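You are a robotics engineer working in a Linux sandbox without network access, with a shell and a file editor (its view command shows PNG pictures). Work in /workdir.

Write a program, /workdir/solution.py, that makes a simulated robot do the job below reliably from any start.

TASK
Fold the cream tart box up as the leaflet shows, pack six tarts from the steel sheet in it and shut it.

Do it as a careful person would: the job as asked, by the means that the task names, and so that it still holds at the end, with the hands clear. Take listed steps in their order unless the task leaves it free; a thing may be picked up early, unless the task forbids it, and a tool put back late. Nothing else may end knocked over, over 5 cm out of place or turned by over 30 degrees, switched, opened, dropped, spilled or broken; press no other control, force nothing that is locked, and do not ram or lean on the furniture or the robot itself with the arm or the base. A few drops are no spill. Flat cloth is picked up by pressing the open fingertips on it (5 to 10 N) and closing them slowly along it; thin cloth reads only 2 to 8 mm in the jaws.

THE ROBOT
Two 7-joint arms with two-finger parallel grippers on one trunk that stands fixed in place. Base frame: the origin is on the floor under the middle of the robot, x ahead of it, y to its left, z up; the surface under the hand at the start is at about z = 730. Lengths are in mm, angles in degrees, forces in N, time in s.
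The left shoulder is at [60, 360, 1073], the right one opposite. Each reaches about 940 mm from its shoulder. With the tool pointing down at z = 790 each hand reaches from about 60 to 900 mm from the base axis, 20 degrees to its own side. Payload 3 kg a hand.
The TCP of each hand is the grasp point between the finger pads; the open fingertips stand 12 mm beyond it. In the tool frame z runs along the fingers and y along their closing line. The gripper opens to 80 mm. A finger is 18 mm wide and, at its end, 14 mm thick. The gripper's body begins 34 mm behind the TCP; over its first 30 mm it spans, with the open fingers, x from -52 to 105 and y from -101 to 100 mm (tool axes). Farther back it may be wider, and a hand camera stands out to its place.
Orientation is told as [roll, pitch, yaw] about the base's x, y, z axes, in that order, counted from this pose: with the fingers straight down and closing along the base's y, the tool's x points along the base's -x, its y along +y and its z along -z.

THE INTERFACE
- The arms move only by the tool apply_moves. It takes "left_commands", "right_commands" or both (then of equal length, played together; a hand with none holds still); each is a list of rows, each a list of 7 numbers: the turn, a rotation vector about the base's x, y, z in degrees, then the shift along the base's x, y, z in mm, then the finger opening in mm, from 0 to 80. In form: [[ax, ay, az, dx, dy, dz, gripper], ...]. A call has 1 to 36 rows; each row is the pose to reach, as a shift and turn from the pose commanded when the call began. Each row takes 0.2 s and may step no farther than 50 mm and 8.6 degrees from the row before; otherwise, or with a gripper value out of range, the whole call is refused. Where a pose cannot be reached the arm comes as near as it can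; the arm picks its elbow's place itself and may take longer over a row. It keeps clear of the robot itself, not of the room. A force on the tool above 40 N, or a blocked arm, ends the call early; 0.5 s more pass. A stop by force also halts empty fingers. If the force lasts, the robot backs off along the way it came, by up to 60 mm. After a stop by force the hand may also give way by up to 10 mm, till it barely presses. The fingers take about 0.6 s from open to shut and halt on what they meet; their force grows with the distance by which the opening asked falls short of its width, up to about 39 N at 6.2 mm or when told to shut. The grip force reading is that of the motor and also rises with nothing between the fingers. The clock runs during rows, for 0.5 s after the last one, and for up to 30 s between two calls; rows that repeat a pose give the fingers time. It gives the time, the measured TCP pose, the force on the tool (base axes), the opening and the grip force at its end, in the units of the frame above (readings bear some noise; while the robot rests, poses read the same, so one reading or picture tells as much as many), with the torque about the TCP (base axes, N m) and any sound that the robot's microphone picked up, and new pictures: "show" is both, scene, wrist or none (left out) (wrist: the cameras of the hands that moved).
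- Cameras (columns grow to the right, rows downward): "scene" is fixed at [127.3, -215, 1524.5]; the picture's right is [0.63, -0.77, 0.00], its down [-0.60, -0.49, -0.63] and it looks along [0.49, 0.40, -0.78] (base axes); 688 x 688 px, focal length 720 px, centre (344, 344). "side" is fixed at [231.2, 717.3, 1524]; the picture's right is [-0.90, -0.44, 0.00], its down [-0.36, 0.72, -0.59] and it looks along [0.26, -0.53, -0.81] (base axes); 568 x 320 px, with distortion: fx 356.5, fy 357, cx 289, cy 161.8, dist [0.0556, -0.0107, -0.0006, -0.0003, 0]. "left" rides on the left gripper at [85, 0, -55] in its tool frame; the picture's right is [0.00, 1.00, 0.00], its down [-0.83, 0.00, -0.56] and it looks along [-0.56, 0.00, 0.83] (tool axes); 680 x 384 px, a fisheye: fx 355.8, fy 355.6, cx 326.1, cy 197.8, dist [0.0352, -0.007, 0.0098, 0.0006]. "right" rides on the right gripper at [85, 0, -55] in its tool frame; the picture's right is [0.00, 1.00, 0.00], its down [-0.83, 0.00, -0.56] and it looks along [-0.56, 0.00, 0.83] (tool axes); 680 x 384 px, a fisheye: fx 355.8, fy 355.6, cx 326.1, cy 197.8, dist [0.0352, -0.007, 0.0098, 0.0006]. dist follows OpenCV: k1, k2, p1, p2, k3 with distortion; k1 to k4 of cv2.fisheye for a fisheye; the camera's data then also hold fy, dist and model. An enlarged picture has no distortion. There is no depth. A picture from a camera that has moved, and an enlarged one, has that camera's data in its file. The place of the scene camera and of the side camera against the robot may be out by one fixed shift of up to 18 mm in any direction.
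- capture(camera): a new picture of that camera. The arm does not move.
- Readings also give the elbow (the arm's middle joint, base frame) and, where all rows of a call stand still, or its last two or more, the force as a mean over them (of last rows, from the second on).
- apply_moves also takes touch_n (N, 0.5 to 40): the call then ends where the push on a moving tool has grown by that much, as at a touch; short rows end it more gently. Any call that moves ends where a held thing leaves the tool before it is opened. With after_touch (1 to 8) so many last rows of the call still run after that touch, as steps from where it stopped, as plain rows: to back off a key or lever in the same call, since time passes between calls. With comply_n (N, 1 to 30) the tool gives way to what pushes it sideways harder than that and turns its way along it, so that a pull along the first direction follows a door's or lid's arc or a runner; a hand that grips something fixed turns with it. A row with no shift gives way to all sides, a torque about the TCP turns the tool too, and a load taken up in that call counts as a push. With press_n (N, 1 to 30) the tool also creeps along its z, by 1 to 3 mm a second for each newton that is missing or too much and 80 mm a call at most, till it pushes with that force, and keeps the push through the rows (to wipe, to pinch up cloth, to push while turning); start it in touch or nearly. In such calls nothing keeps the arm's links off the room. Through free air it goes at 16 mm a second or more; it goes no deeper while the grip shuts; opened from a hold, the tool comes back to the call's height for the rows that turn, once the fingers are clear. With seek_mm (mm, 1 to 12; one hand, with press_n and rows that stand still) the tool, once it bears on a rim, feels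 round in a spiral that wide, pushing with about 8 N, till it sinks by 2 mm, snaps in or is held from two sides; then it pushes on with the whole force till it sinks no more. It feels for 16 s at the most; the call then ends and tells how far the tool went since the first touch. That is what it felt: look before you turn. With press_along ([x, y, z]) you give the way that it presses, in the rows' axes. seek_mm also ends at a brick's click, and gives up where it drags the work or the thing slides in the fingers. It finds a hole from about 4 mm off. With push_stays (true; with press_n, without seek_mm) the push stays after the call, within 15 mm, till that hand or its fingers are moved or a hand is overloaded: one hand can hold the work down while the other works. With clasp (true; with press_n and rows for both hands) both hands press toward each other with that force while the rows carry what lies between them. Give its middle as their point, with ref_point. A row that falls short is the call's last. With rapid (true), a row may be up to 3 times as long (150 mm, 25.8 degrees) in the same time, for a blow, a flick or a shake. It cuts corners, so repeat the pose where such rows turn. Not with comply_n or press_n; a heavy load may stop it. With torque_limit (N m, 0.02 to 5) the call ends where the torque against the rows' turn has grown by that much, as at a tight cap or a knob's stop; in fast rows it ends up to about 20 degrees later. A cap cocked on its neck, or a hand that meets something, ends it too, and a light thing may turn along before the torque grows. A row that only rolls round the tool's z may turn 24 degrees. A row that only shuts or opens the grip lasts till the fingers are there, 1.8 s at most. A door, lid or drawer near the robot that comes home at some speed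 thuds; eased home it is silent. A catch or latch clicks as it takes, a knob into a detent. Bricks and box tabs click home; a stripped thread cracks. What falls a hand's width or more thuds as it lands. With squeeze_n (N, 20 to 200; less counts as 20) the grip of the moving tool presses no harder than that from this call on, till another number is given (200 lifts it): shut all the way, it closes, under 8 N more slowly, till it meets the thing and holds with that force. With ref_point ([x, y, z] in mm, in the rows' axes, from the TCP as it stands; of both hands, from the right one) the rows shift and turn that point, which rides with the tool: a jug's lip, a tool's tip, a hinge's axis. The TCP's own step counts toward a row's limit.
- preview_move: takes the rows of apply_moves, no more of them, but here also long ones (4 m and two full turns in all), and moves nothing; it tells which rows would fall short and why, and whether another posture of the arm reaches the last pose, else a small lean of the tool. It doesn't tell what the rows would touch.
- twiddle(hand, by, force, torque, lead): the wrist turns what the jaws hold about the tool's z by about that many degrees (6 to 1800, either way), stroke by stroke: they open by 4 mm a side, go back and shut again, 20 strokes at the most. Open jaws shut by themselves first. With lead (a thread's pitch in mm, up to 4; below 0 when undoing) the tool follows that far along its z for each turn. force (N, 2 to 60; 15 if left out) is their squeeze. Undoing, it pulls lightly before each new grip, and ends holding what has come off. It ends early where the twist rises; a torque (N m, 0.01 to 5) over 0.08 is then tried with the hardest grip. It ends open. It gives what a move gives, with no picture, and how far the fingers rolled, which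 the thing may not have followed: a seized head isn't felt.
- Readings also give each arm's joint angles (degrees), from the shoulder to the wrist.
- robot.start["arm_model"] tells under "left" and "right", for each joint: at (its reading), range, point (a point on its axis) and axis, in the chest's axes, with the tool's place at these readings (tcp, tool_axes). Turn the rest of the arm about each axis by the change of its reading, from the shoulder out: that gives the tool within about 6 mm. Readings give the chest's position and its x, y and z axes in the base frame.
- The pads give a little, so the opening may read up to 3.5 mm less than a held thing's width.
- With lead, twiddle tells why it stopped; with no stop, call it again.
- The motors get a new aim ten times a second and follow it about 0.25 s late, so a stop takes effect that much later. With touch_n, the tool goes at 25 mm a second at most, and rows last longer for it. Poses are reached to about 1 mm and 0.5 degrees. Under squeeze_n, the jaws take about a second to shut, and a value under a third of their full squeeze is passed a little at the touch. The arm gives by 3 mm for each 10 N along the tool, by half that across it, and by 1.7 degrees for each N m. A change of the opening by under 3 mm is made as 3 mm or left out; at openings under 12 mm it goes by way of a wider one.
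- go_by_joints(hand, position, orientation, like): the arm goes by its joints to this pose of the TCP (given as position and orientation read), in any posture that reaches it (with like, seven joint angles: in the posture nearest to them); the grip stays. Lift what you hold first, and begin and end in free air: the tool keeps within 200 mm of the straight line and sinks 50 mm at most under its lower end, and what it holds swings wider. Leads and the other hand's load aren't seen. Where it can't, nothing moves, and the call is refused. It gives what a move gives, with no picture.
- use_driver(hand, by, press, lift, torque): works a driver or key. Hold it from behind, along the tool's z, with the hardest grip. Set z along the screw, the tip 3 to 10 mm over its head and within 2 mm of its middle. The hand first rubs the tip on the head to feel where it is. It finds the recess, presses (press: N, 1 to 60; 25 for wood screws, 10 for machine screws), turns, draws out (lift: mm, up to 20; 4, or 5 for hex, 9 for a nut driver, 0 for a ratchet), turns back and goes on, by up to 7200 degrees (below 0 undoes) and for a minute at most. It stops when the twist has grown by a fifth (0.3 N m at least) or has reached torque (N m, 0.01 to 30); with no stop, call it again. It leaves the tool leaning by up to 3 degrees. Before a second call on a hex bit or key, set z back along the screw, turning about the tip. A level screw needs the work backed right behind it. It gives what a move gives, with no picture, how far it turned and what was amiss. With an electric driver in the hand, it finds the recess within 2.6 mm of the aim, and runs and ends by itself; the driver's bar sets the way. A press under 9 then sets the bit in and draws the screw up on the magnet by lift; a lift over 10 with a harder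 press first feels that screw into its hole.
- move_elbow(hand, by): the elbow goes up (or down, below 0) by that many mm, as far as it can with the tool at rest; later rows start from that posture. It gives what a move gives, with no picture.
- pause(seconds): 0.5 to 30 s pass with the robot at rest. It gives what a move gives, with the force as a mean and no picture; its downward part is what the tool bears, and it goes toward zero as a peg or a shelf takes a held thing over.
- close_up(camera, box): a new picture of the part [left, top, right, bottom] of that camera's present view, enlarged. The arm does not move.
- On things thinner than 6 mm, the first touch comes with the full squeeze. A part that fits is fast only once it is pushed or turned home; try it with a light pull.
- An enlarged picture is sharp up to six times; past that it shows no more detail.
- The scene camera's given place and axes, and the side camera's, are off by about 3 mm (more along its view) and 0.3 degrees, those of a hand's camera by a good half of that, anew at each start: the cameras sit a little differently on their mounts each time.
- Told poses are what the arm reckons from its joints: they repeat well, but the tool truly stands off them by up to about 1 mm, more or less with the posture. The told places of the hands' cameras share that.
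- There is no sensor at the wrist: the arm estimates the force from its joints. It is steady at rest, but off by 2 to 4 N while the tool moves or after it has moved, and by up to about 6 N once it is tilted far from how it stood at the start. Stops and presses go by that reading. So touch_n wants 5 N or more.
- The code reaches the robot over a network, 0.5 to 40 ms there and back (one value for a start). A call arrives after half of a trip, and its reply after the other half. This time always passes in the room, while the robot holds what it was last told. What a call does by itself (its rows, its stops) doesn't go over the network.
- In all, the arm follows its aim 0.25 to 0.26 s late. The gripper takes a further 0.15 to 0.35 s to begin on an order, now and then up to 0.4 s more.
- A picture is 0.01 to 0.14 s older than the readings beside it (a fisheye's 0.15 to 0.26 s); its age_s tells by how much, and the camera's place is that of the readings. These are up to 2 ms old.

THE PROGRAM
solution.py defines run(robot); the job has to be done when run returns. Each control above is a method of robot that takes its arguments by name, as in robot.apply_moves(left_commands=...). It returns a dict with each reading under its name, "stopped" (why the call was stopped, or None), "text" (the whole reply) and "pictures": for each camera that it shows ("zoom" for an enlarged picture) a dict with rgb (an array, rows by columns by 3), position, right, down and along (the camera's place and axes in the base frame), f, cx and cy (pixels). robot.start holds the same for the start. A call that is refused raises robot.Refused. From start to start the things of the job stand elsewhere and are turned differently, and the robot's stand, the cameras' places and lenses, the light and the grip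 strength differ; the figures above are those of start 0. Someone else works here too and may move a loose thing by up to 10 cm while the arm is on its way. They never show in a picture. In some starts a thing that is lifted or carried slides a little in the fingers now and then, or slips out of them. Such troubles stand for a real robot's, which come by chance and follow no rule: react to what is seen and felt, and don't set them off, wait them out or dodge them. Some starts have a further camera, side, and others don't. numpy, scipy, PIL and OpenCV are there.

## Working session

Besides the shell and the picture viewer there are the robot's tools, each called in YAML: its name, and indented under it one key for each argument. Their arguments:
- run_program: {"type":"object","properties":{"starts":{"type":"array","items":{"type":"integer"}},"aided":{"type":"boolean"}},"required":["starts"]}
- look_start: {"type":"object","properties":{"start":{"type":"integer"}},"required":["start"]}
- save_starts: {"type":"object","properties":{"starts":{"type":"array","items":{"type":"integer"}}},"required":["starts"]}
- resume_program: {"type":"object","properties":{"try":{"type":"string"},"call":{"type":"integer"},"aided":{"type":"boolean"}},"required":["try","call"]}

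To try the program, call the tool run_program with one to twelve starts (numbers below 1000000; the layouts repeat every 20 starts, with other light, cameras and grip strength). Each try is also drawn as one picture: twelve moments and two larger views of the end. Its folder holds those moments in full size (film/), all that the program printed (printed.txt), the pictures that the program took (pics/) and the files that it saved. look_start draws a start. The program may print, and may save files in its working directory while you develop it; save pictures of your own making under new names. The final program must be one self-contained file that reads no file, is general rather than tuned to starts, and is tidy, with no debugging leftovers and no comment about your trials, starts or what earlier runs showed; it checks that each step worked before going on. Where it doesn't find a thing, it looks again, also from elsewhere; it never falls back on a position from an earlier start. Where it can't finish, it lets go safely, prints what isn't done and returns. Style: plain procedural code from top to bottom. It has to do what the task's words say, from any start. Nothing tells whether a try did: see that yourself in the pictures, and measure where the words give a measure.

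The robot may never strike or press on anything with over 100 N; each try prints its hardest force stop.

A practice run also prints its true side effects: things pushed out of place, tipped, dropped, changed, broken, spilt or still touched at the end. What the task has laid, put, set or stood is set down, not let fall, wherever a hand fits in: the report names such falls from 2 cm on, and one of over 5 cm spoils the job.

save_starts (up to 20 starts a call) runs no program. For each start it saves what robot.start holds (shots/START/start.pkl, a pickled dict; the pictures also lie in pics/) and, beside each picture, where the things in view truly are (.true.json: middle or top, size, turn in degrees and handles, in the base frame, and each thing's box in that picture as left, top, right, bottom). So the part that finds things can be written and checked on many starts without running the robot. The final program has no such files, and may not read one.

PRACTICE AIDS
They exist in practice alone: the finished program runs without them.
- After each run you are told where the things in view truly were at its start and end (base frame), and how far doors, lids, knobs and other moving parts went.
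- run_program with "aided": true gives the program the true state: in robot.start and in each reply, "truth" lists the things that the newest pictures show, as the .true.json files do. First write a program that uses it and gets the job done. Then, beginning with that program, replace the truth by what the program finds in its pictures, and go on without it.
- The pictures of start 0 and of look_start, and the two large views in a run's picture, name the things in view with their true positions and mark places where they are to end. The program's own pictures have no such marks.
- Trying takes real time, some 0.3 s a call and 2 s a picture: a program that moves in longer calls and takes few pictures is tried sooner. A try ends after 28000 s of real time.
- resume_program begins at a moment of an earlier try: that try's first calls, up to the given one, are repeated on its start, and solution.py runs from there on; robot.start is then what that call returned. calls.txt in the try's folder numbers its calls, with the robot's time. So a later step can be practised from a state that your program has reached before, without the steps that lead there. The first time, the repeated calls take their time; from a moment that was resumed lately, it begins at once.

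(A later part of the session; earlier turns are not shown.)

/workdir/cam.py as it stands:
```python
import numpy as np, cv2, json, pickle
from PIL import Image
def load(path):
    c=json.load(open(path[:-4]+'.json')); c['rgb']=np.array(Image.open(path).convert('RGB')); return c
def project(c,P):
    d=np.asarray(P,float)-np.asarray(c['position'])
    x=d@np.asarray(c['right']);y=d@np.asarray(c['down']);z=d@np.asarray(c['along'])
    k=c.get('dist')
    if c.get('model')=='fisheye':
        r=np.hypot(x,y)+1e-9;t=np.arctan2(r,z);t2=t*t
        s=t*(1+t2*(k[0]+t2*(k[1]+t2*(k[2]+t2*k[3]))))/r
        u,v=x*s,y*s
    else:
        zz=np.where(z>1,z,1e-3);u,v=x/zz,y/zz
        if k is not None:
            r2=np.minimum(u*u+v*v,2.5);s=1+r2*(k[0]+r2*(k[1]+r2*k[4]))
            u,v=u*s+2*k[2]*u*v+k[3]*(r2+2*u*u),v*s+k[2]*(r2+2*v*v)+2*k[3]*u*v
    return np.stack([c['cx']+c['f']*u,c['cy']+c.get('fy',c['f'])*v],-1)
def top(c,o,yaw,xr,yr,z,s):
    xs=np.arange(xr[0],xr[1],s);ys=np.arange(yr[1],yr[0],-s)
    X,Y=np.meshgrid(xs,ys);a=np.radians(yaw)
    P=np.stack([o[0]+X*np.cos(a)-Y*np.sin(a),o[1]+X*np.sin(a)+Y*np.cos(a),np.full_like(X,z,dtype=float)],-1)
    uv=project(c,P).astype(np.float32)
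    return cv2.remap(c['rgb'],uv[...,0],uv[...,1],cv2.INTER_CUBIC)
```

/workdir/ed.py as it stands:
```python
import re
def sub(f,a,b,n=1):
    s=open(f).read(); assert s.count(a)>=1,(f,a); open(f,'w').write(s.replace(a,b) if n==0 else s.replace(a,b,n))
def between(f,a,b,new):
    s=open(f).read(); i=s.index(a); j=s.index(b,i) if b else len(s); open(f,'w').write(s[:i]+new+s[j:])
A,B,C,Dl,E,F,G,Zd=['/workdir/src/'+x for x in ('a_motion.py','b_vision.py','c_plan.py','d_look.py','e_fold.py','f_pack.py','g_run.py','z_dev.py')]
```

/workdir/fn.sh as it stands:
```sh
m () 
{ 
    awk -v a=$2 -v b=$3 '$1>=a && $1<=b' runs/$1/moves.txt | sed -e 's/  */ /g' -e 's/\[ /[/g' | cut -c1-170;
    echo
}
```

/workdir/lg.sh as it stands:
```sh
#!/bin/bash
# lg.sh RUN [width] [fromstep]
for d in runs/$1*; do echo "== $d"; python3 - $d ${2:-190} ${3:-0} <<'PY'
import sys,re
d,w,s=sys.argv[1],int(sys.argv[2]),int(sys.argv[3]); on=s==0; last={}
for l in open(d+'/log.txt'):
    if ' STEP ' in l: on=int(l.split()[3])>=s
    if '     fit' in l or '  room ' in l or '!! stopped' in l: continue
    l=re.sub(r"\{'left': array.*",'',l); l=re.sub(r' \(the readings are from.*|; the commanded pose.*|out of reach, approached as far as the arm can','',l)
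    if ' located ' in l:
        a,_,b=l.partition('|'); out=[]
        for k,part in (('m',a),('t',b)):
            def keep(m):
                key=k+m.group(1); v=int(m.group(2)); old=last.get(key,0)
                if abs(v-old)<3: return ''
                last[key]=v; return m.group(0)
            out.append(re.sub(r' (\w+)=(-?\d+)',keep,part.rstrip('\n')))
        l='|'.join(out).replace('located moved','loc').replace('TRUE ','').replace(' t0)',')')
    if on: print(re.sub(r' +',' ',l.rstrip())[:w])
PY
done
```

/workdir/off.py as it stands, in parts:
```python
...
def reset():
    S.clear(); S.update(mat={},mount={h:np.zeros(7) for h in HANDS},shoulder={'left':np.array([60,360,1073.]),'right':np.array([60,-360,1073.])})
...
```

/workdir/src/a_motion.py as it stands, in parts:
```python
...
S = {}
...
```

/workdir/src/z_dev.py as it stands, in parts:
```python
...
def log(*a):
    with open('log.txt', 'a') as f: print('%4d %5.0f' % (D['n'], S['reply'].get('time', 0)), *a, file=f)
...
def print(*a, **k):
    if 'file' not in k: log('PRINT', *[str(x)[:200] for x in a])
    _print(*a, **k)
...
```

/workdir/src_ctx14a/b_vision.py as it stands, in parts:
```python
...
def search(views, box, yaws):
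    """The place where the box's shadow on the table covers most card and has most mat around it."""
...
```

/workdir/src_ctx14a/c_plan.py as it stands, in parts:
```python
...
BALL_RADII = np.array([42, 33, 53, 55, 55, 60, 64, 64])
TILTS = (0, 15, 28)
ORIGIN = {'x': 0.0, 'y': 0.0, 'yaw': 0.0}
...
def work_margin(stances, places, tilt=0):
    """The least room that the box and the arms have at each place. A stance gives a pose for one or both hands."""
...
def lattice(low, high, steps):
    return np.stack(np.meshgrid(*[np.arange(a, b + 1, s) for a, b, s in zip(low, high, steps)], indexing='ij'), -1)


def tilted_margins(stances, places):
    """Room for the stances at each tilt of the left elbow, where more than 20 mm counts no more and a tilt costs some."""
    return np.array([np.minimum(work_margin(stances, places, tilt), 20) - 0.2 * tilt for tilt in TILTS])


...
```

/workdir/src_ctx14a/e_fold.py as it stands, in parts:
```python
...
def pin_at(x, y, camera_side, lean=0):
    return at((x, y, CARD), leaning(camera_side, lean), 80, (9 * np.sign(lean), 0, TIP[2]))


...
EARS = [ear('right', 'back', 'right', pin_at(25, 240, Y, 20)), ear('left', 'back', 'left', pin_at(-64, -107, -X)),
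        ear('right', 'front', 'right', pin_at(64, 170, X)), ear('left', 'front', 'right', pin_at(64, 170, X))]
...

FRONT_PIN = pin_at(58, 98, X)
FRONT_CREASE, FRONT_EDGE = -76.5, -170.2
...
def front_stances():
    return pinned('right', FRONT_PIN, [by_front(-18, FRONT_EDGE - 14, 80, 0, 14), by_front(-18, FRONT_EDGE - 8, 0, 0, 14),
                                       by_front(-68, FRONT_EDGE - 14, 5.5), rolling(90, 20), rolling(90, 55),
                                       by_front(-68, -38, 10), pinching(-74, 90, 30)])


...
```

```bash
cd /workdir; cat > t_v3.py <<'EOF'
from off import *
import pickle, multiprocessing as mp
L=pickle.load(open('L20.pkl','rb'))
UP={'left side':84,'right side':84}
EA={**UP,**{e['name']:82 for e in EARS}}
def front(pin):
    global FRONT_PIN
    FRONT_PIN=pin; return front_stances()
V=eval(sys.argv[1])
def job(s):
    reset(); S.update(L[s]); S['shunned']=[]; out=[]; b0=dict(S['box'])
    places = lattice((S['edge'] + 40, -40, -10), (S['edge'] + 400, 400, 105), (15, 15, 5)).reshape(-1, 3)
    for name,st,upd in V:
        S['box']={**b0,**upd}
        m=work_margin(st,places,0); out.append('%4.0f/%4d'%(m.max(),(m>5).sum()))
    return '%d '%s+' '.join(out)
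print('   '+' '.join('%9s'%v[0] for v in V))
with mp.Pool(2) as pool: print('\n'.join(pool.map(job,list(L))))
EOF
export OMP_NUM_THREADS=1; python3 t_v3.py "[('now',front(pin_at(58,98,X)),EA),('Y20',front(pin_at(0,100,Y,20)),EA),('Y20x25',front(pin_at(25,100,Y,20)),EA),('Y10x25',front(pin_at(25,100,Y,10)),EA),('-Y-20',front(pin_at(25,100,-Y,-20)),EA),('rs',flap_stances(SIDES[1]),{'left side':84}),('rsY20',flap_stances({**SIDES[1],'pin':pin_at(25,100,Y,20)}),{'left side':84}),('rs Y55',flap_stances({**SIDES[1],'pin':pin_at(25,55,Y,20)}),{'left side':84}),('rs X18',flap_stances({**SIDES[1],'pin':pin_at(62,180,X,18)}),{'left side':84}),('lw',flap_stances(WINGS[0]),{**EA,**LOCKED_FRONT}),('rw',flap_stances(WINGS[1]),{**EA,**LOCKED_FRONT,'left wing':90})]"
```

```text
         now       Y20    Y20x25    Y10x25     -Y-20        rs     rsY20    rs Y55    rs X18        lw        rw
40   16/  10   16/  10   16/  10   16/  10   16/  10   26/ 338   27/ 349   -5/   0   31/ 674   32/ 683   20/  91
41   10/   4   10/   4   10/   4   10/   4   10/   4   14/  47   27/ 416   -5/   0   32/ 461   30/ 521   18/  78
42   26/  28   26/  28   26/  28   26/  28   26/  28    7/   8   27/ 536   -5/   0   32/ 599   32/ 562   25/ 290
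43   30/ 189   30/ 189   30/ 189   30/ 189   30/ 189   14/  99   27/ 725   -5/   0   37/ 898   32/ 776   28/ 586
44   27/ 117   27/ 117   27/ 117   27/ 117   27/ 117   10/  11   27/ 550   -5/   0   31/ 584   30/ 538   24/ 129
45   19/  29   19/  29   19/  29   19/  29   19/  29    1/   0   23/ 186   -5/   0   17/ 146   20/ 147   13/   8
46   38/ 145   38/ 145   38/ 145   38/ 145   38/ 145   44/ 744   27/ 947   -5/   0   41/1678   35/1687   23/ 676
47   41/ 369   41/ 369   41/ 369   41/ 369   41/ 369   42/ 765   27/1393   -5/   0   41/2362   33/2028   29/1478
48   14/  22   14/  22   14/  22   14/  22   14/  22    5/   0   27/ 497   -5/   0   30/ 529   31/ 498   20/  79
49   21/  46   21/  46   21/  46   21/  46   21/  46   16/  45   27/ 651   -5/   0   33/ 764   32/ 747   22/ 209
50   15/  19   15/  19   15/  19   15/  19   15/  19    5/   0   27/ 451   -5/   0   33/ 553   32/ 461   25/ 189
51   42/ 348   42/ 348   42/ 348   42/ 348   42/ 348   44/ 930   27/1184   -5/   0   43/2059   35/1980   24/ 804
52   43/ 559   43/ 559   43/ 559   43/ 559   43/ 559   26/ 468   27/1227   -5/   0   36/1838   32/1533   32/1479
53   46/ 485   46/ 485   46/ 485   46/ 485   46/ 485   37/ 889   27/1558   -5/   0   41/2710   35/2052   32/1933
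54   26/  59   26/  59   26/  59   26/  59   26/  59   31/ 726   27/ 774   -5/   0   44/1520   32/1526   23/ 787
55   22/  50   22/  50   22/  50   22/  50   22/  50    3/   0   27/ 470   -5/   0   27/ 494   29/ 437   25/ 132
56   40/ 351   40/ 351   40/ 351   40/ 351   40/ 351   56/1338   27/1427   -5/   0   43/2711   35/2524   24/1181
57   43/ 502   43/ 502   43/ 502   43/ 502   43/ 502   55/1287   27/1496   -5/   0   42/2853   35/2270   30/2080
58   15/  79   15/  79   15/  79   15/  79   15/  79   30/ 290   27/ 480   -5/   0   34/ 686   30/1013   17/ 122
59   28/ 110   28/ 110   28/ 110   28/ 110   28/ 110   44/ 888   27/ 869   -5/   0   44/1628   31/1611   23/ 513
```

```bash
cd /workdir; sed -i 's/    global FRONT_PIN/    import off/; s/    FRONT_PIN=pin; return/    off.FRONT_PIN=pin; return/' t_v3.py; export OMP_NUM_THREADS=1; python3 t_v3.py "[('now',front(pin_at(58,98,X)),EA),('Y20',front(pin_at(0,100,Y,20)),EA),('Y20x25',front(pin_at(25,100,Y,20)),EA),('Y10x25',front(pin_at(25,100,Y,10)),EA),('Y20x-25',front(pin_at(-25,100,Y,20)),EA)]"; for d in runs/105* runs/106*; do python3 - $d <<'EOF'
import sys,re
d=sys.argv[1]; L=open(d+'/log.txt').read().split('\n'); M=[l for l in open(d+'/moves.txt')]
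step=None
for l in L:
    if ' STEP ' in l: step=l.split()[3]
    if ' room [' in l and step!='7':
        v=[float(x) for x in re.search(r'\[(.*)\]',l)[1].split()]
        if max(v[1:])>v[0]:
            c=int(l.split()[0]); t=[re.search(r'tl (-?\d+)',m)[1] for m in M if c<int(m.split()[0])<c+22]
            print(d[5:],step,v,' '.join(t))
EOF
done
```

```text
         now       Y20    Y20x25    Y10x25   Y20x-25
40   16/  10   30/ 458   39/ 466    4/   0   25/ 446
41   10/   4   30/ 697   39/ 724    5/   0   24/ 622
42   26/  28   30/ 800   39/ 855   12/  37   25/ 702
43   30/ 189   30/1078   38/1183   12/  39   24/ 927
44   27/ 117   30/1191   38/1298    7/   3   24/1030
45   19/  29   29/ 850   37/ 957   12/  35   23/ 696
46   38/ 145   30/1142   39/1190    7/   3   25/1085
47   41/ 369   30/1578   39/1714    7/   9   24/1390
48   14/  22   30/ 839   38/ 884    6/   2   25/ 737
49   21/  46   30/ 960   39/1010    6/   2   25/ 852
50   15/  19   30/ 950   37/1050   12/  36   24/ 807
51   42/ 348   30/1472   39/1554    9/   7   25/1388
52   43/ 559   30/1833   39/1987   19/  93   25/1630
53   46/ 485   30/1744   39/1944   11/  30   24/1501
54   26/  59   30/ 746   39/ 759    4/   0   25/ 726
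55   22/  50   30/1062   38/1179   12/  36   24/ 903
56   40/ 351   30/1737   39/1845    7/   6   24/1616
57   43/ 502   30/1629   38/1800   10/  16   24/1436
58   15/  79   30/1207   39/1269    7/   4   25/1119
59   28/ 110   30/1091   39/1124    7/   1   25/1047
105_start44 2 [-26.0, 11.0, 14.0] -0 27 30 30 30 30 30 30 30 30 30 30 30 30 30 30
105_start44 2 [-30.0, 12.0, 14.0] -0 27 29 30 30 30 30 30 30 30 30 30 30 30 30 30
105_start44 10 [14.0, 17.0, 9.0] 0 -7 -7 -7 -7 -9 -9 -9 -11 -6 -7 -7 -5 -7 -7 -3
105_start44 11 [14.0, 17.0, 14.0] 0 -9 -8 -8 -8 -10 -10 -10 -10 -11 0 -7 -0 8 8 2
105_start45 2 [-34.0, -5.0, 11.0] 1 26 28 28 28 28 29 28 28 28 28 28 28 29 28 29
105_start48 2 [-30.0, 17.0, 14.0] 0 18 21 24 24 24 24 24 24 24 24 24 24 24 24 24
105_start48 6 [10.0, 17.0, 14.0] 0 19 21 21 21 21 21 21 21 17 24 1
105_start55 2 [-27.0, 17.0, 14.0] -0 15 23 24 24 24 24 24 24 24 24 24 24 24 24 21
105_start55 8 [5.0, 17.0, 14.0] 4 -8 -8 -8 -8 -11 -11 -11 -10 -11 -14 -13 -10 -5 -5 -0
105_start58 2 [14.0, 17.0, 14.0] -0 18 19 22 22 22 22 22 22 22 22 22 22 22 22 23
105_start58 8 [14.0, 17.0, 14.0] 1 12 12 12 12 18 20 20 20 31 32 32 30 18 18 16
106_start41 2 [-20.0, 13.0, 10.0] 0 19 20 20 20 20 20 20 20 20 20 20 20 20 21 18
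106_start41 2 [-20.0, 10.0, 8.0] 0 19 20 20 20 20 20 20 20 20 20 20 20 20 20 20
106_start41 6 [15.0, 17.0, 14.0] 3 10 16 21 21 21 21 21 21 15 15 28 2
106_start41 10 [12.0, 16.0, 14.0] 2 -8 -8 -8 -8 -11 -10 -11 -10 -8 -11 -10 -8 -6 -6 -2
106_start42 2 [-32.0, 16.0, 14.0] 1 13 19 22 22 22 22 22 22 22 22 22 22 22 22 22
106_start42 6 [8.0, 17.0, 14.0] 2 13 18 20 20 20 20 20 20 16 16 25 2
106_start42 8 [6.0, 15.0, 13.0] 1 13 13 13 13 18 21 21 20 30 31 31 29 17 17 16
106_start42 10 [12.0, 17.0, 14.0] 1 -7 -7 -7 -7 -9 -9 -9 -8 -6 -8 -7 -6 -5 -5 -1
106_start43 2 [-27.0, 17.0, 14.0] 0 15 21 23 23 23 23 23 23 23 23 23 23 23 23 23
106_start43 4 [4.0, 17.0, 14.0] 4 18 18 18 18 21 12 15 15 14 14 -11 8
106_start43 6 [16.0, 17.0, 14.0] 3 10 16 21 21 21 21 21 21 16 16 28 2
106_start43 8 [13.0, 7.0, 14.0] 1 26 26 26 26 28 29 29 28 36 37 36 34 24 25 24
106_start45 2 [-33.0, -6.0, 12.0] 1 27 29 29 29 29 29 29 29 29 29 29 29 29 29 29
106_start45 4 [5.0, 8.0, 6.0] 4 17 17 17 17 19 11 13 13 12 12 -10 8
106_start46 2 [12.0, 17.0, 14.0] 0 19 20 20 20 20 20 20 20 20 20 20 20 20 20 20
106_start46 4 [7.0, 17.0, 14.0] 4 16 16 16 16 18 10 13 13 12 12 -9 -2
106_start47 2 [-35.0, -8.0, 10.0] 1 29 30 30 30 30 30 30 30 30 30 30 30 30 30 30
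106_start49 2 [-17.0, 17.0, 14.0] 0 19 21 20 20 20 20 20 20 20 20 20 20 20 20 21
106_start49 4 [9.0, 17.0, 14.0] 4 19 19 19 19 21 12 14 14 13 13 -11 8
106_start49 6 [15.0, 17.0, 14.0] 3 -8 -2 -0 -0 -0 -0 -0 -1 -0 -0 -5 2
106_start50 2 [-29.0, 17.0, 14.0] 0 14 20 22 22 22 22 22 22 22 23 23 23 23 23 23
106_start50 2 [-32.0, 17.0, 14.0] 0 15 21 23 23 23 23 23 23 23 23 23 23 23 23 23
106_start50 4 [4.0, 13.0, 11.0] 4 18 18 18 18 21 12 15 15 14 14 -12 8
106_start51 2 [-23.0, 8.0, 14.0] 2 29 29 30 30 30 30 30 30 30 30 30 30 30 30 30
106_start51 3 [13.0, 9.0, 14.0] 1 24 22 21 21 21 21 21 22 25 25 22
```

```bash
cd /workdir; python3 - <<'EOF'
from ed import *
sub(C,"TILTS = (0, 15, 28)","TILTS = (0, 26)")
sub(C,"20) - 0.2 * tilt","20) - 0.35 * tilt")
sub(E,"FRONT_PIN = pin_at(58, 98, X)","FRONT_PIN = pin_at(25, 106, Y, 20)")
EOF
export OMP_NUM_THREADS=1; python3 t6.py | cut -c1-330
```

```text
40 (539 283 -22) | ls>(469 278 4) 20 | rs>(514 356 76) 20 | rbe>(478 281 30) 17 | lfe>(442 263 -2) 17 | lw>(643 329 90) 15 | tuck>(538 185 15) 20  2s
41 (489 307 43) | ls>(468 308 42) path -0/-0 20 | rs 11t | rfe>(468 317 39) 20 | lfe>(357 269 7) 20 | lw>(558 299 81) 20 | tuck>(489 218 15) 20  1s
42 (467 256 -10) | ls>(392 293 14) 20 | rs>(434 287 29) 11t | rbe>(473 287 26) 16 | lfe>(359 314 11) 16 | lw>(464 233 24) 20 | rw>(533 293 66) 20 | tuck>(437 245 15) 20  1s
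43 (471 221 -12) | ls>(398 275 13) 20 | rs>(443 275 25) 11t | rbe>(431 260 1) 13 | lbe 11t | rfe>(428 284 4) 7 | lw>(527 212 24) 20 | pack>(512 197 15) 20  2s
44 (412 183 8) | ls>(375 281 15) 20 | rs>(462 185 10) 8t | rfe>(444 296 -1) 8 | lw>(453 242 26) 20 | rw>(513 197 17) 20 | pack>(498 197 15) 20  1s
45 (412 173 -2) | ls>(410 407 28) 19 | rs>(422 347 32) 7t | rbe>(428 248 -3) 13 | lbe>(380 272 17) 20 | rfe>(401 299 23) 20 | lfe>(380 272 9) 20 | lw>(458 233 23) 18 | rw>(512 407 82) path 21/-3 18 | tuck>(431 248 15) 20  1s
46 (494 250 2) | ls>(480 239 7) 20 | rs>(483 221 57) 20 | rbe>(453 257 6) 14 | rfe 8 | lfe 8 | front 8 | lw>(570 161 20) 20 | pack 10  2s
47 (440 117 17) | ls>(462 203 14) 20 | rs 11t | rfe 6 | lfe 8 | lw>(519 191 19) 20  2s
48 (452 267 6) | ls>(386 266 17) path 32/3 20 | rs>(449 266 27) 11t | rbe>(422 245 -4) 14 | lbe 11t | rfe>(422 290 5) 8 | lw>(506 197 20) 20 | rw 8 | pack>(473 221 15) 20  1s
49 (487 224 27) | ls>(461 230 36) path 3/3 20 | rs 11t | rbe>(440 260 4) 14 | lbe 11t | rfe>(458 266 18) 20 | lfe>(398 284 7) 20 | lw>(521 209 23) 20 | pack 5  1s
50 (468 238 32) | ls>(389 293 14) 20 | rs>(434 287 29) 11t | rbe>(440 260 4) 14 | lbe 8t | rfe 3 | front 5 | lw>(521 200 21) 20 | pack>(446 245 15) 20  1s
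51 (600 180 7) | ls>(537 221 31) 20 | rs 11t | rfe 8 | lfe>(465 221 5) 20 | lw>(570 161 20) 20 | pack 10  2s
52 (513 264 -26) | ls>(438 242 14) 20 | rs>(492 302 68) 20 | rbe>(456 221 12) 15 | rfe>(465 263 18) 20 | lfe>(396 296 7) 18 | lw>(531 221 27) 20 | tuck>(510 200 15) 20  2s
53 (539 153 35) | ls>(461 203 14) 20 | rs 11t | rfe 6 | lfe 9 | lw 5 | rw>(506 182 14) 20  2s
54 (546 259 -30) | ls>(544 263 0) 20 | rs>(538 251 62) 20 | rbe>(463 251 5) 13 | rfe 8 | lfe 8 | lw>(670 233 79) 20 | tuck>(478 212 4) 20  2s
55 (402 232 -4) | ls>(386 260 20) 20 | rs>(434 260 29) 11t | rbe>(440 257 4) 14 | lbe 11t | rfe 4 | lfe 5 | lw>(464 233 24) 20 | rw>(527 383 71) 20 | tuck>(458 236 15) 20  1s
56 (481 104 11) | ls>(489 179 14) 20 | rs>(492 146 48) 20 | rbe>(465 182 18) 16 | rfe>(492 209 21) 20 | lfe>(471 197 9) 20 | lw>(570 161 20) 20 | pack 10  2s
57 (511 64 25) | rs>(470 176 18) 11t | rfe 5 | lfe 5 | lw 6 | rw>(509 176 16) 20  2s
58 (543 277 12) | ls>(477 281 33) path 3/3 20 | rs>(495 281 76) 20 | rbe>(456 239 9) 14 | rfe 8 | lfe 7 | lw>(597 383 88) 20 | tuck>(468 227 12) 20  1s
59 (542 247 26) | ls 8 | rs>(525 212 57) 20 | rbe>(462 206 14) 14 | rfe 6 | lfe 6 | front 9 | lw 7 | rw>(666 173 79) 20 | tuck>(465 158 2) 20  1s
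```

```bash
cd /workdir; . fn.sh; ./lg.sh 106_start43 230 12 | head -50; m 106_start43 100 104
```

```text
== runs/106_start43
 443 882 STEP 12 do_tarts
 446 884 loc 0.1 (505.5 204.9 14.7) | (505 205 15)
 450 890 tarts in [] out [[399.0, -108.0], [327.0, -112.0], [472.0, -104.0], [396.0, -35.0], [323.0, -38.0], [468.0, -31.0]] TRUE [[473.0, -105.0, 744.0], [327.0, -112.0, 744.0], [400.0, -108.0, 744.0], [323.0, -38.0, 744.0], [396
 450 890 spot [-47 27 -45]
 474 916 loc 0.2 (505.5 204.9 14.7) | (505 205 15)
 477 921 tarts in [[-47.0, 27.0]] out [[399.0, -109.0], [327.0, -112.0], [472.0, -105.0], [396.0, -35.0], [323.0, -39.0]] TRUE [[454.0, 220.0, 743.0], [327.0, -112.0, 744.0], [400.0, -108.0, 744.0], [323.0, -38.0, 744.0], [396.0, 
 477 921 spot [ 0 27 45]
 500 948 loc 0.1 (505.5 204.8 14.7) | (505 205 15)
 504 954 tarts in [[-46.0, 27.0], [-4.0, 28.0]] out [[399.0, -109.0], [327.0, -112.0], [472.0, -105.0], [323.0, -39.0]] TRUE [[454.0, 220.0, 743.0], [496.0, 232.0, 743.0], [400.0, -108.0, 744.0], [323.0, -38.0, 744.0], [473.0, -10
 504 954 spot [47 27 45]
 528 982 loc 0.2 (505.7 204.9 14.7) | (505 205 15)
 532 988 tarts in [[-46.0, 27.0], [-3.0, 28.0], [45.0, 27.0]] out [[399.0, -109.0], [327.0, -112.0], [471.0, -105.0]] TRUE [[454.0, 220.0, 743.0], [496.0, 232.0, 743.0], [543.0, 243.0, 743.0], [473.0, -105.0, 744.0], [400.0, -108.
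 532 988 spot [-47 -22 45]
 549 1011 PRINT Trouble: a hand fell short of its aim
 557 1021 loc 37.4 (493.7 239.6 12.2) bw=29 lid=1 | (493 240 12) wt=87 iw=92
 567 1040 tarts in [[-3.0, -46.0], [-42.0, -45.0], [48.0, -45.0]] out [[328.0, -111.0], [399.0, -109.0]] TRUE [[461.0, 185.0, 743.0], [503.0, 195.0, 743.0], [551.0, 205.0, 743.0], [457.0, 102.0, 749.0], [400.0, -108.0, 744.0], [32
 567 1040 spot [-51 -10 45]
 567 1040 carry to [455. 239. 12.]
 580 1062 loc 0.9 (454.6 239.2 11.8) | (454 239 12) bw=30
 603 1089 loc 4.2 (452.9 237.0 12.2) | (453 237 12)
 607 1095 tarts in [[-40.0, -43.0], [-2.0, -45.0], [-53.0, -8.0], [49.0, -45.0]] out [[327.0, -112.0], [459.0, 94.0]] TRUE [[421.0, 182.0, 743.0], [462.0, 192.0, 743.0], [511.0, 202.0, 743.0], [457.0, 102.0, 749.0], [403.0, 220.0,
 607 1095 spot [ 0 -10 45]
 609 1098 PRINT Trouble: the tart is not where it was seen
 614 1105 loc 0.3 (452.6 237.0 12.2) | (453 237 12)
 617 1110 tarts in [[-39.0, -43.0], [-3.0, -46.0], [-52.0, -8.0], [49.0, -45.0]] out [[327.0, -112.0], [458.0, 94.0]] TRUE [[421.0, 182.0, 743.0], [462.0, 192.0, 743.0], [511.0, 202.0, 743.0], [457.0, 102.0, 749.0], [403.0, 220.0,
 617 1110 spot [ 0 -10 45]
 619 1114 PRINT Trouble: the tart is not where it was seen
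 624 1120 loc 0.2 (452.7 237.1 12.2) | (453 237 12)
 636 1141 tarts in [[-2.0, -46.0], [-40.0, -45.0], [50.0, -46.0], [-52.0, -8.0]] out [[328.0, -111.0]] TRUE [[421.0, 182.0, 743.0], [462.0, 192.0, 743.0], [511.0, 202.0, 743.0], [457.0, 102.0, 749.0], [403.0, 220.0, 743.0], [327.0
 636 1141 spot [ 0 -10 45]
 660 1170 loc 0.6 (452.8 236.5 12.2) | (453 236 12)
 664 1176 tarts in [[-40.0, -44.0], [-2.0, -46.0], [-52.0, -8.0], [50.0, -45.0], [1.0, -8.0]] out [[458.0, 94.0]] TRUE [[421.0, 181.0, 743.0], [464.0, 191.0, 740.0], [511.0, 202.0, 743.0], [457.0, 102.0, 749.0], [403.0, 219.0, 743
 664 1176 spot [55 -8 45]
 666 1179 PRINT Trouble: the tart is not where it was seen
 671 1186 loc 0.3 (452.5 236.6 12.3) | (453 236 12)
 681 1204 tarts in [[-2.0, -46.0], [-41.0, -45.0], [49.0, -46.0], [0.0, -8.0], [-52.0, -7.0]] out [] TRUE [[421.0, 181.0, 743.0], [464.0, 191.0, 740.0], [511.0, 202.0, 743.0], [457.0, 102.0, 749.0], [403.0, 219.0, 743.0], [456.0, 
 686 1211 loc 0.3 (452.7 236.8 12.3) | (453 236 12)
 696 1229 tarts in [[-1.0, -46.0], [-41.0, -45.0], [49.0, -46.0], [0.0, -8.0], [-52.0, -7.0]] out [] TRUE [[421.0, 181.0, 743.0], [464.0, 191.0, 740.0], [511.0, 202.0, 743.0], [457.0, 102.0, 749.0], [403.0, 219.0, 743.0], [456.0, 
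 701 1236 loc 0.2 (452.8 236.6 12.3) | (453 236 12)
 711 1254 tarts in [[-1.0, -46.0], [-41.0, -44.0], [49.0, -46.0], [0.0, -8.0], [-52.0, -7.0]] out [] TRUE [[421.0, 181.0, 743.0], [464.0, 191.0, 740.0], [511.0, 202.0, 743.0], [457.0, 102.0, 749.0], [403.0, 219.0, 743.0], [456.0, 
 716 1260 loc 0.1 (452.7 236.6 12.3) | (453 236 12)
 719 1265 tarts in [[-39.0, -43.0], [-2.0, -46.0], [-52.0, -8.0], [49.0, -45.0], [1.0, -8.0]] out [[458.0, 95.0]] TRUE [[421.0, 181.0, 743.0], [464.0, 191.0, 740.0], [511.0, 202.0, 743.0], [457.0, 102.0, 749.0], [403.0, 219.0, 743
 719 1265 spot [55 -8 45]
 721 1268 PRINT Trouble: the tart is not where it was seen
 726 1275 loc 0.1 (452.7 236.5 12.3) | (453 236 12)
 730 1281 tarts in [[-39.0, -43.0], [-2.0, -46.0], [-52.0, -8.0], [50.0, -45.0], [1.0, -7.0]] out [[458.0, 94.0]] TRUE [[421.0, 181.0, 743.0], [464.0, 191.0, 740.0], [511.0, 202.0, 743.0], [457.0, 102.0, 749.0], [403.0, 219.0, 743
 730 1281 spot [55 -8 45]
 732 1285 PRINT Trouble: the tart is not where it was seen
 734 1289 PRINT Not done: not all six tarts are packed
103 229.8 go L* [25.7 232.2 167.1] F [-0.1 0.9 -2.2] g79.8/0.0 tl 0 ey 392 | R* [-164.2 -23. 168.3] F [3.3 1.3 -0.7] g4.0/0.2 tl -5 ey -160 | 
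104 231.6 let_go L* [25.1 231. 169.5] F [-0.3 -0.5 -1.6] g79.8/0.0 tl 0 ey 392 | R* [-166.3 -23.5 169.5] F [0.6 -0.3 -0.1] g4.0/0.1 tl -5 ey -161 | 
```

```bash
cd /workdir; . fn.sh; awk '$1>=532 && $1<=557' runs/106_start43/log.txt | cut -c1-260; m 106_start43 533 553 | sed 's/L \[[^|]*|//'; awk '$1>=533 && $1<=552' runs/106_start43/calls.txt | tr '\n' ';'
```

```text
 532   988   tarts in [[-46.0, 27.0], [-3.0, 28.0], [45.0, 27.0]] out [[399.0, -109.0], [327.0, -112.0], [471.0, -105.0]] TRUE [[454.0, 220.0, 743.0], [496.0, 232.0, 743.0], [543.0, 243.0, 743.0], [473.0, -105.0, 744.0], [400.0, -108.0, 744.0], [327.0, -112.0,
 532   988   spot [-47 -22  45]
 532   988   room [20. 17. 14.] 20
 537   994    !! stopped in row 1 (right hand): the held thing left the tool; the commanded pose is now the measured one []
 543  1003      fit (506.7 202.9 14.6)  n 317 spread 0.36 contra 0.01
 543  1003      fit hover 2.4
 544  1003      fit held True
 546  1005      fit held True
 548  1006      fit held True
 549  1011 PRINT Trouble: a hand fell short of its aim
 554  1018      fit (498.2 217.6 11.9)  n 181 spread 1.77 contra 0.53
 554  1018      fit (497.7 219.8 11.8)  n 186 spread 1.60 contra 0.51
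 557  1021      fit (498.3 218.0 11.9)  n 181 spread 1.40 contra 0.56
 557  1021      fit (493.7 239.6 12.2)  n 445 spread 0.24 contra 0.00
 557  1021      fit (498.3 218.0 11.9)  n 181 spread 1.40 contra 0.56
 557  1021      fit (493.7 239.6 12.2)  n 445 spread 0.24 contra 0.00
 557  1021   located moved 37.4 (493.7 239.6 12.2) ls=89 rs=89 rbe=82 lbe=82 rfe=82 lfe=82 fw=89 wt=84 iw=95 lw=91 rw=90 tuck=68 bw=29 lid=1 | TRUE (493 240 12 t0) bw=39 rbe=89 rs=90 lbe=90 ls=89 rw=91 fw=89 tuck=69 lw=91 wt=87 iw=92 lfe=90 rfe=90
533 991.6 go  R* [-111.9 -291.2 45.5] F [0.1 0.3 0.9] g50.2/0.1 tl 0 ey -259 | 
535 993.2 pick_tart  R* [-110.2 -292.6 8.6] F [-0.5 0.8 0.7] g50.2/0.0 tl -0 ey -242 | 
536 994.0 pick_tart  R* [-110.4 -292.7 8.6] F [-0.3 0.6 0.6] g50.2/0.1 tl -0 ey -242 | 
537 995.4 with_tart  R* [-110.4 -292.7 8.7] F [-0.4 0.9 0.7] g37.6/4.0 tl -0 ey -242 | 
538 996.6 with_tart L* [-31. 417.2 340.5] F [1.3 1.2 -0.6] g80.0/0.1 tl 1 ey 318 | R* [-110.4 -292.7 8.7] F [-0.2 0.8 0.6] g40.5/0.8 tl -0 ey -242 | 
540 1000.2 with_tart  R* [-110.4 -292.6 36.9] F [-1.4 1.7 1.5] g39.7/0.5 tl 0 ey -253 | 
541 1003.0 with_tart  R* [-60.2 -125. 58.2] F [-1.1 1. -1.3] g39.7/0.6 tl 1 ey -189 | 
545 1005.2 with_tart  R* [-47.3 -22. 58.2] F [0.5 -1. 1.1] g39.7/0.7 tl 1 ey -145 | 
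547 1006.4 with_tart  R* [-43.9 -18.5 47.1] F [-7. -6.1 35.9] g38.4/0.1 tl 1 ey -143 | 
549 1011.2 with_tart  R* [-113.8 -296. 37.8] F [0.3 -0.4 0.5] g39.5/0.0 tl -1 ey -250 | 
550 1013.3 let_go L* [-31. 416.8 340.2] F [1.2 1.3 0.7] g80.0/0.0 tl 1 ey 319 | R* [-113.9 -295.9 90.4] F [-0.1 -0.8 -0.2] g39.5/0.0 tl -1 ey -272 | 
551 1016.9 go L* [36.7 200. 280.2] F [0.3 1.5 0. ] g80.0/0.1 tl -5 ey 334 | R* [-32.1 -61. 280.3] F [0. -0.3 1.3] g79.8/0.0 tl 2 ey -219 | 

533 991.6 s apply_moves;534 991.6 s capture;535 993.2 s apply_moves;536 994.0 s apply_moves;537 995.4 s apply_moves;538 996.6 s apply_moves;539 998.7 s pause;540 1000.2 s apply_moves;541 1003.0 s apply_moves;542 1003.0 s capture;543 1003.0 s capture;544 1003.2 s capture;545 1005.2 s apply_moves;546 1005.2 s capture;547 1006.4 s apply_moves;548 1006.4 s capture;549 1011.2 s apply_moves;550 1013.3 s apply_moves;551 1016.9 s apply_moves;552 1018.1 s go_by_joints;
```

```bash
cd /workdir; for d in runs/09[5-9]* runs/10[0-6]*; do [ -f $d/log.txt ] && python3 - $d <<'EOF'
import sys,re
d=sys.argv[1]; step=None; prev=''; last=None
for l in open(d+'/log.txt'):
    if ' STEP ' in l: step=l.split()[3]
    if 'slide to' in l or 'carry to' in l: prev=l.split()[2]
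    if 'PRINT' in l: prev+=' '+l.split('PRINT')[1].strip()[:60]
    m=re.search(r'located moved ([\d.]+)',l)
    if m:
        if float(m[1])>10 and not prev.startswith('slide'): print(d[5:],'step',step,'call',l.split()[0],'t',l.split()[1],'moved',m[1],prev)
        prev=''
    m=re.search(r'tarts in (.*) out (.*) TRUE',l)
    if m:
        out=eval(m[2])
        if last:
            mv=[o for o in out if min(abs(o[0]-p[0])+abs(o[1]-p[1]) for p in last)>8]
            if mv: print(d[5:],'tarts moved call',l.split()[0],'t',l.split()[1],mv,prev)
        last=out
EOF
done 2>&1 | cut -c1-200
```

```text
095_start21 tarts moved call 480 t 904 [[455.0, 156.0]] 
095_start21 tarts moved call 500 t 925 [[438.0, 167.0]] 
095_start21 tarts moved call 588 t 1032 [[427.0, 170.0]] 
095_start21 tarts moved call 607 t 1054 [[421.0, 174.0]] 
099_start40 tarts moved call 454 t 888 [[487.0, -2.0]] 
099_start40 tarts moved call 558 t 1007 [[487.0, -55.0]] 
100_start44 step 7 call 193 t 409 moved 57.4  Trouble: a hand fell short of its aim
100_start50 tarts moved call 398 t 811 [[280.0, -206.0]] 
100_start51 step 7 call 215 t 448 moved 57.8  Trouble: a hand fell short of its aim
100_start51 step 7 call 242 t 498 moved 47.7  Trouble: a hand fell short of its aim
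100_start51 tarts moved call 496 t 969 [[612.0, -82.0]] 
100_start56 step 7 call 175 t 384 moved 28.1  Trouble: stopped in row 11 (right hand): the force on the to
100_start57 tarts moved call 345 t 735 [[327.0, -358.0]] 
100_start57 tarts moved call 452 t 865 [[329.0, -358.0]] 
100_start58 step 7 call 195 t 414 moved 57.0  Trouble: a hand fell short of its aim
100_start58 step 7 call 224 t 465 moved 46.0  Trouble: a hand fell short of its aim
100_start58 step 7 call 249 t 515 moved 14.2 
105_start54 step 12 call 530 t 1031 moved 64.9  Trouble: the tart has slipped
105_start54 tarts moved call 533 t 1036 [[448.0, 164.0]] 
106_start43 step 12 call 557 t 1021 moved 37.4  Trouble: a hand fell short of its aim
106_start43 tarts moved call 607 t 1095 [[459.0, 94.0]] 
106_start43 tarts moved call 664 t 1176 [[458.0, 94.0]] 
106_start50 step 7 call 264 t 543 moved 16.2  Trouble: a hand fell short of its aim
106_start51 step 7 call 230 t 491 moved 14.6  Trouble: stopped in row 3 (left hand): the force on the tool
```

```bash
cd /workdir; . fn.sh; awk '$1>=500 && $1<=565' runs/105_start54/log.txt | grep -v "     fit (" | cut -c1-330; m 105_start54 510 526 | sed 's/L \[[^|]*|//'; awk '$1>=510 && $1<=526' runs/105_start54/calls.txt | tr '\n' ';'
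```

```text
 502   995   located moved 0.3 (480.2 211.8 4.0) ls=89 rs=89 rbe=82 lbe=82 rfe=82 lfe=82 fw=89 wt=84 iw=95 lw=93 rw=92 tuck=67 bw=40 lid=3 | TRUE (480 212 4 t0) bw=38 rbe=88 rs=90 lid=5 rw=91 lbe=87 rfe=90 fw=89 lfe=90 wt=83 ls=89 iw=96 lw=92 tuck=69
 505  1000   tarts in [[1.0, 23.0], [-46.0, 25.0], [47.0, 25.0]] out [[696.0, -103.0], [626.0, -83.0], [557.0, -63.0]] TRUE [[431.0, 234.0, 743.0], [478.0, 236.0, 743.0], [525.0, 240.0, 743.0], [696.0, -103.0, 744.0], [556.0, -63.0, 744.0], [626.0, -83.0, 744.0]]
 505  1000   spot [-47 -22  45]
 505  1000   room [20. 17. 14.] 20
 521  1022      fit hover 3.1
 522  1022      fit held True
 524  1024   NOT HELD [[416.0, 294.0, 743.0], [462.0, 287.0, 743.0], [508.0, 283.0, 743.0], [447.0, 165.0, 740.0], [626.0, -83.0, 744.0], [696.0, -103.0, 744.0]]
 525  1024   NOT HELD [[416.0, 294.0, 743.0], [462.0, 287.0, 743.0], [508.0, 283.0, 743.0], [447.0, 165.0, 740.0], [626.0, -83.0, 744.0], [696.0, -103.0, 744.0]]
 525  1024 PRINT Trouble: the tart has slipped
 530  1031   located moved 64.9 (459.0 262.1 -7.0) ls=89 rs=89 rbe=82 lbe=82 rfe=82 lfe=82 fw=89 wt=84 iw=95 lw=94 rw=92 tuck=81 bw=38 lid=3 | TRUE (459 264 -6 t0) bw=38 rbe=88 rs=90 lid=5 rw=91 lbe=87 rfe=90 fw=89 lfe=90 wt=83 ls=89 iw=96 lw=92 tuck=69
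 533  1036   tarts in [[2.0, 27.0], [-45.0, 27.0], [47.0, 27.0]] out [[448.0, 164.0], [696.0, -103.0], [626.0, -83.0]] TRUE [[416.0, 294.0, 743.0], [462.0, 287.0, 743.0], [508.0, 283.0, 743.0], [447.0, 165.0, 740.0], [626.0, -83.0, 744.0], [696.0, -103.0, 744.0]]
 533  1036   spot [-47 -22  45]
 533  1036   room [9. 6. 3.] 9
 548  1057      fit hover 3.8
 549  1057      fit held True
 551  1059      fit held True
 553  1060      fit held True
 560  1068   located moved 2.7 (459.2 264.5 -6.7) ls=89 rs=89 rbe=82 lbe=82 rfe=82 lfe=82 fw=89 wt=84 iw=95 lw=92 rw=92 tuck=67 bw=36 lid=4 | TRUE (459 264 -6 t0) bw=36 rbe=88 rs=90 lid=5 rw=91 lbe=87 rfe=90 fw=89 lfe=90 wt=83 ls=89 iw=96 lw=92 tuck=69
 562  1072   tarts in [[-47.0, -22.0], [1.0, 23.0], [47.0, 25.0], [-45.0, 24.0]] out [[697.0, -103.0], [626.0, -83.0]] TRUE [[416.0, 294.0, 743.0], [462.0, 288.0, 743.0], [508.0, 283.0, 743.0], [408.0, 248.0, 743.0], [626.0, -83.0, 744.0], [696.0, -103.0, 744.0]]
 562  1072   spot [  0 -24  45]
 562  1072   room [7. 4. 1.] 7
510 1006.3 with_tart  R* [56.1 -279.8 9.3] F [-0.6 -1.4 -1.5] g40.6/1.1 tl 3 ey -242 | 
512 1009.4 pick_tart  R* [55.9 -279.8 9.3] F [-0.6 -1.4 -1.8] g50.2/0.1 tl 3 ey -242 | 
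513 1011.4 with_tart  R* [55.9 -279.8 9.3] F [-0.6 -1.3 -1.8] g40.3/0.6 tl 3 ey -242 | 
515 1014.3 pick_tart  R* [55.9 -279.8 9.3] F [-0.6 -1.3 -1.7] g50.2/0.0 tl 3 ey -242 | 
516 1015.4 with_tart  R* [56. -279.8 9.3] F [-0.5 -1.1 -1.2] g36.6/14.9 tl 3 ey -242 | 
518 1019.0 with_tart  R* [55.7 -278.9 37.5] F [-0.2 -0.5 -1.6] g39.9/0.7 tl 3 ey -249 | 
519 1021.5 with_tart  R* [55.6 -125.3 57.8] F [1.5 0.2 -1.8] g39.9/0.9 tl 4 ey -187 | 
523 1024.2 with_tart  R* [-46.9 -22.6 58.2] F [-1.1 -1. -1.6] g39.6/0.0 tl 5 ey -149 | 
526 1026.2 let_go L* [-82.8 395.5 339.8] F [0.4 1.1 -1.8] g79.9/0.1 tl 1 ey 319 | R* [-46.8 -22.6 90.3] F [-0.5 -1.5 -2.4] g39.6/0.0 tl 5 ey -159 | 

510 1006.3 s apply_moves;511 1008.3 s pause;512 1009.4 s apply_moves;513 1011.4 s apply_moves;514 1013.4 s pause;515 1014.3 s apply_moves;516 1015.4 s apply_moves;517 1017.4 s pause;518 1019.0 s apply_moves;519 1021.5 s apply_moves;520 1021.5 s capture;521 1021.5 s capture;522 1021.7 s capture;523 1024.2 s apply_moves;524 1024.2 s capture;525 1024.3 s capture;526 1026.2 s apply_moves;
```

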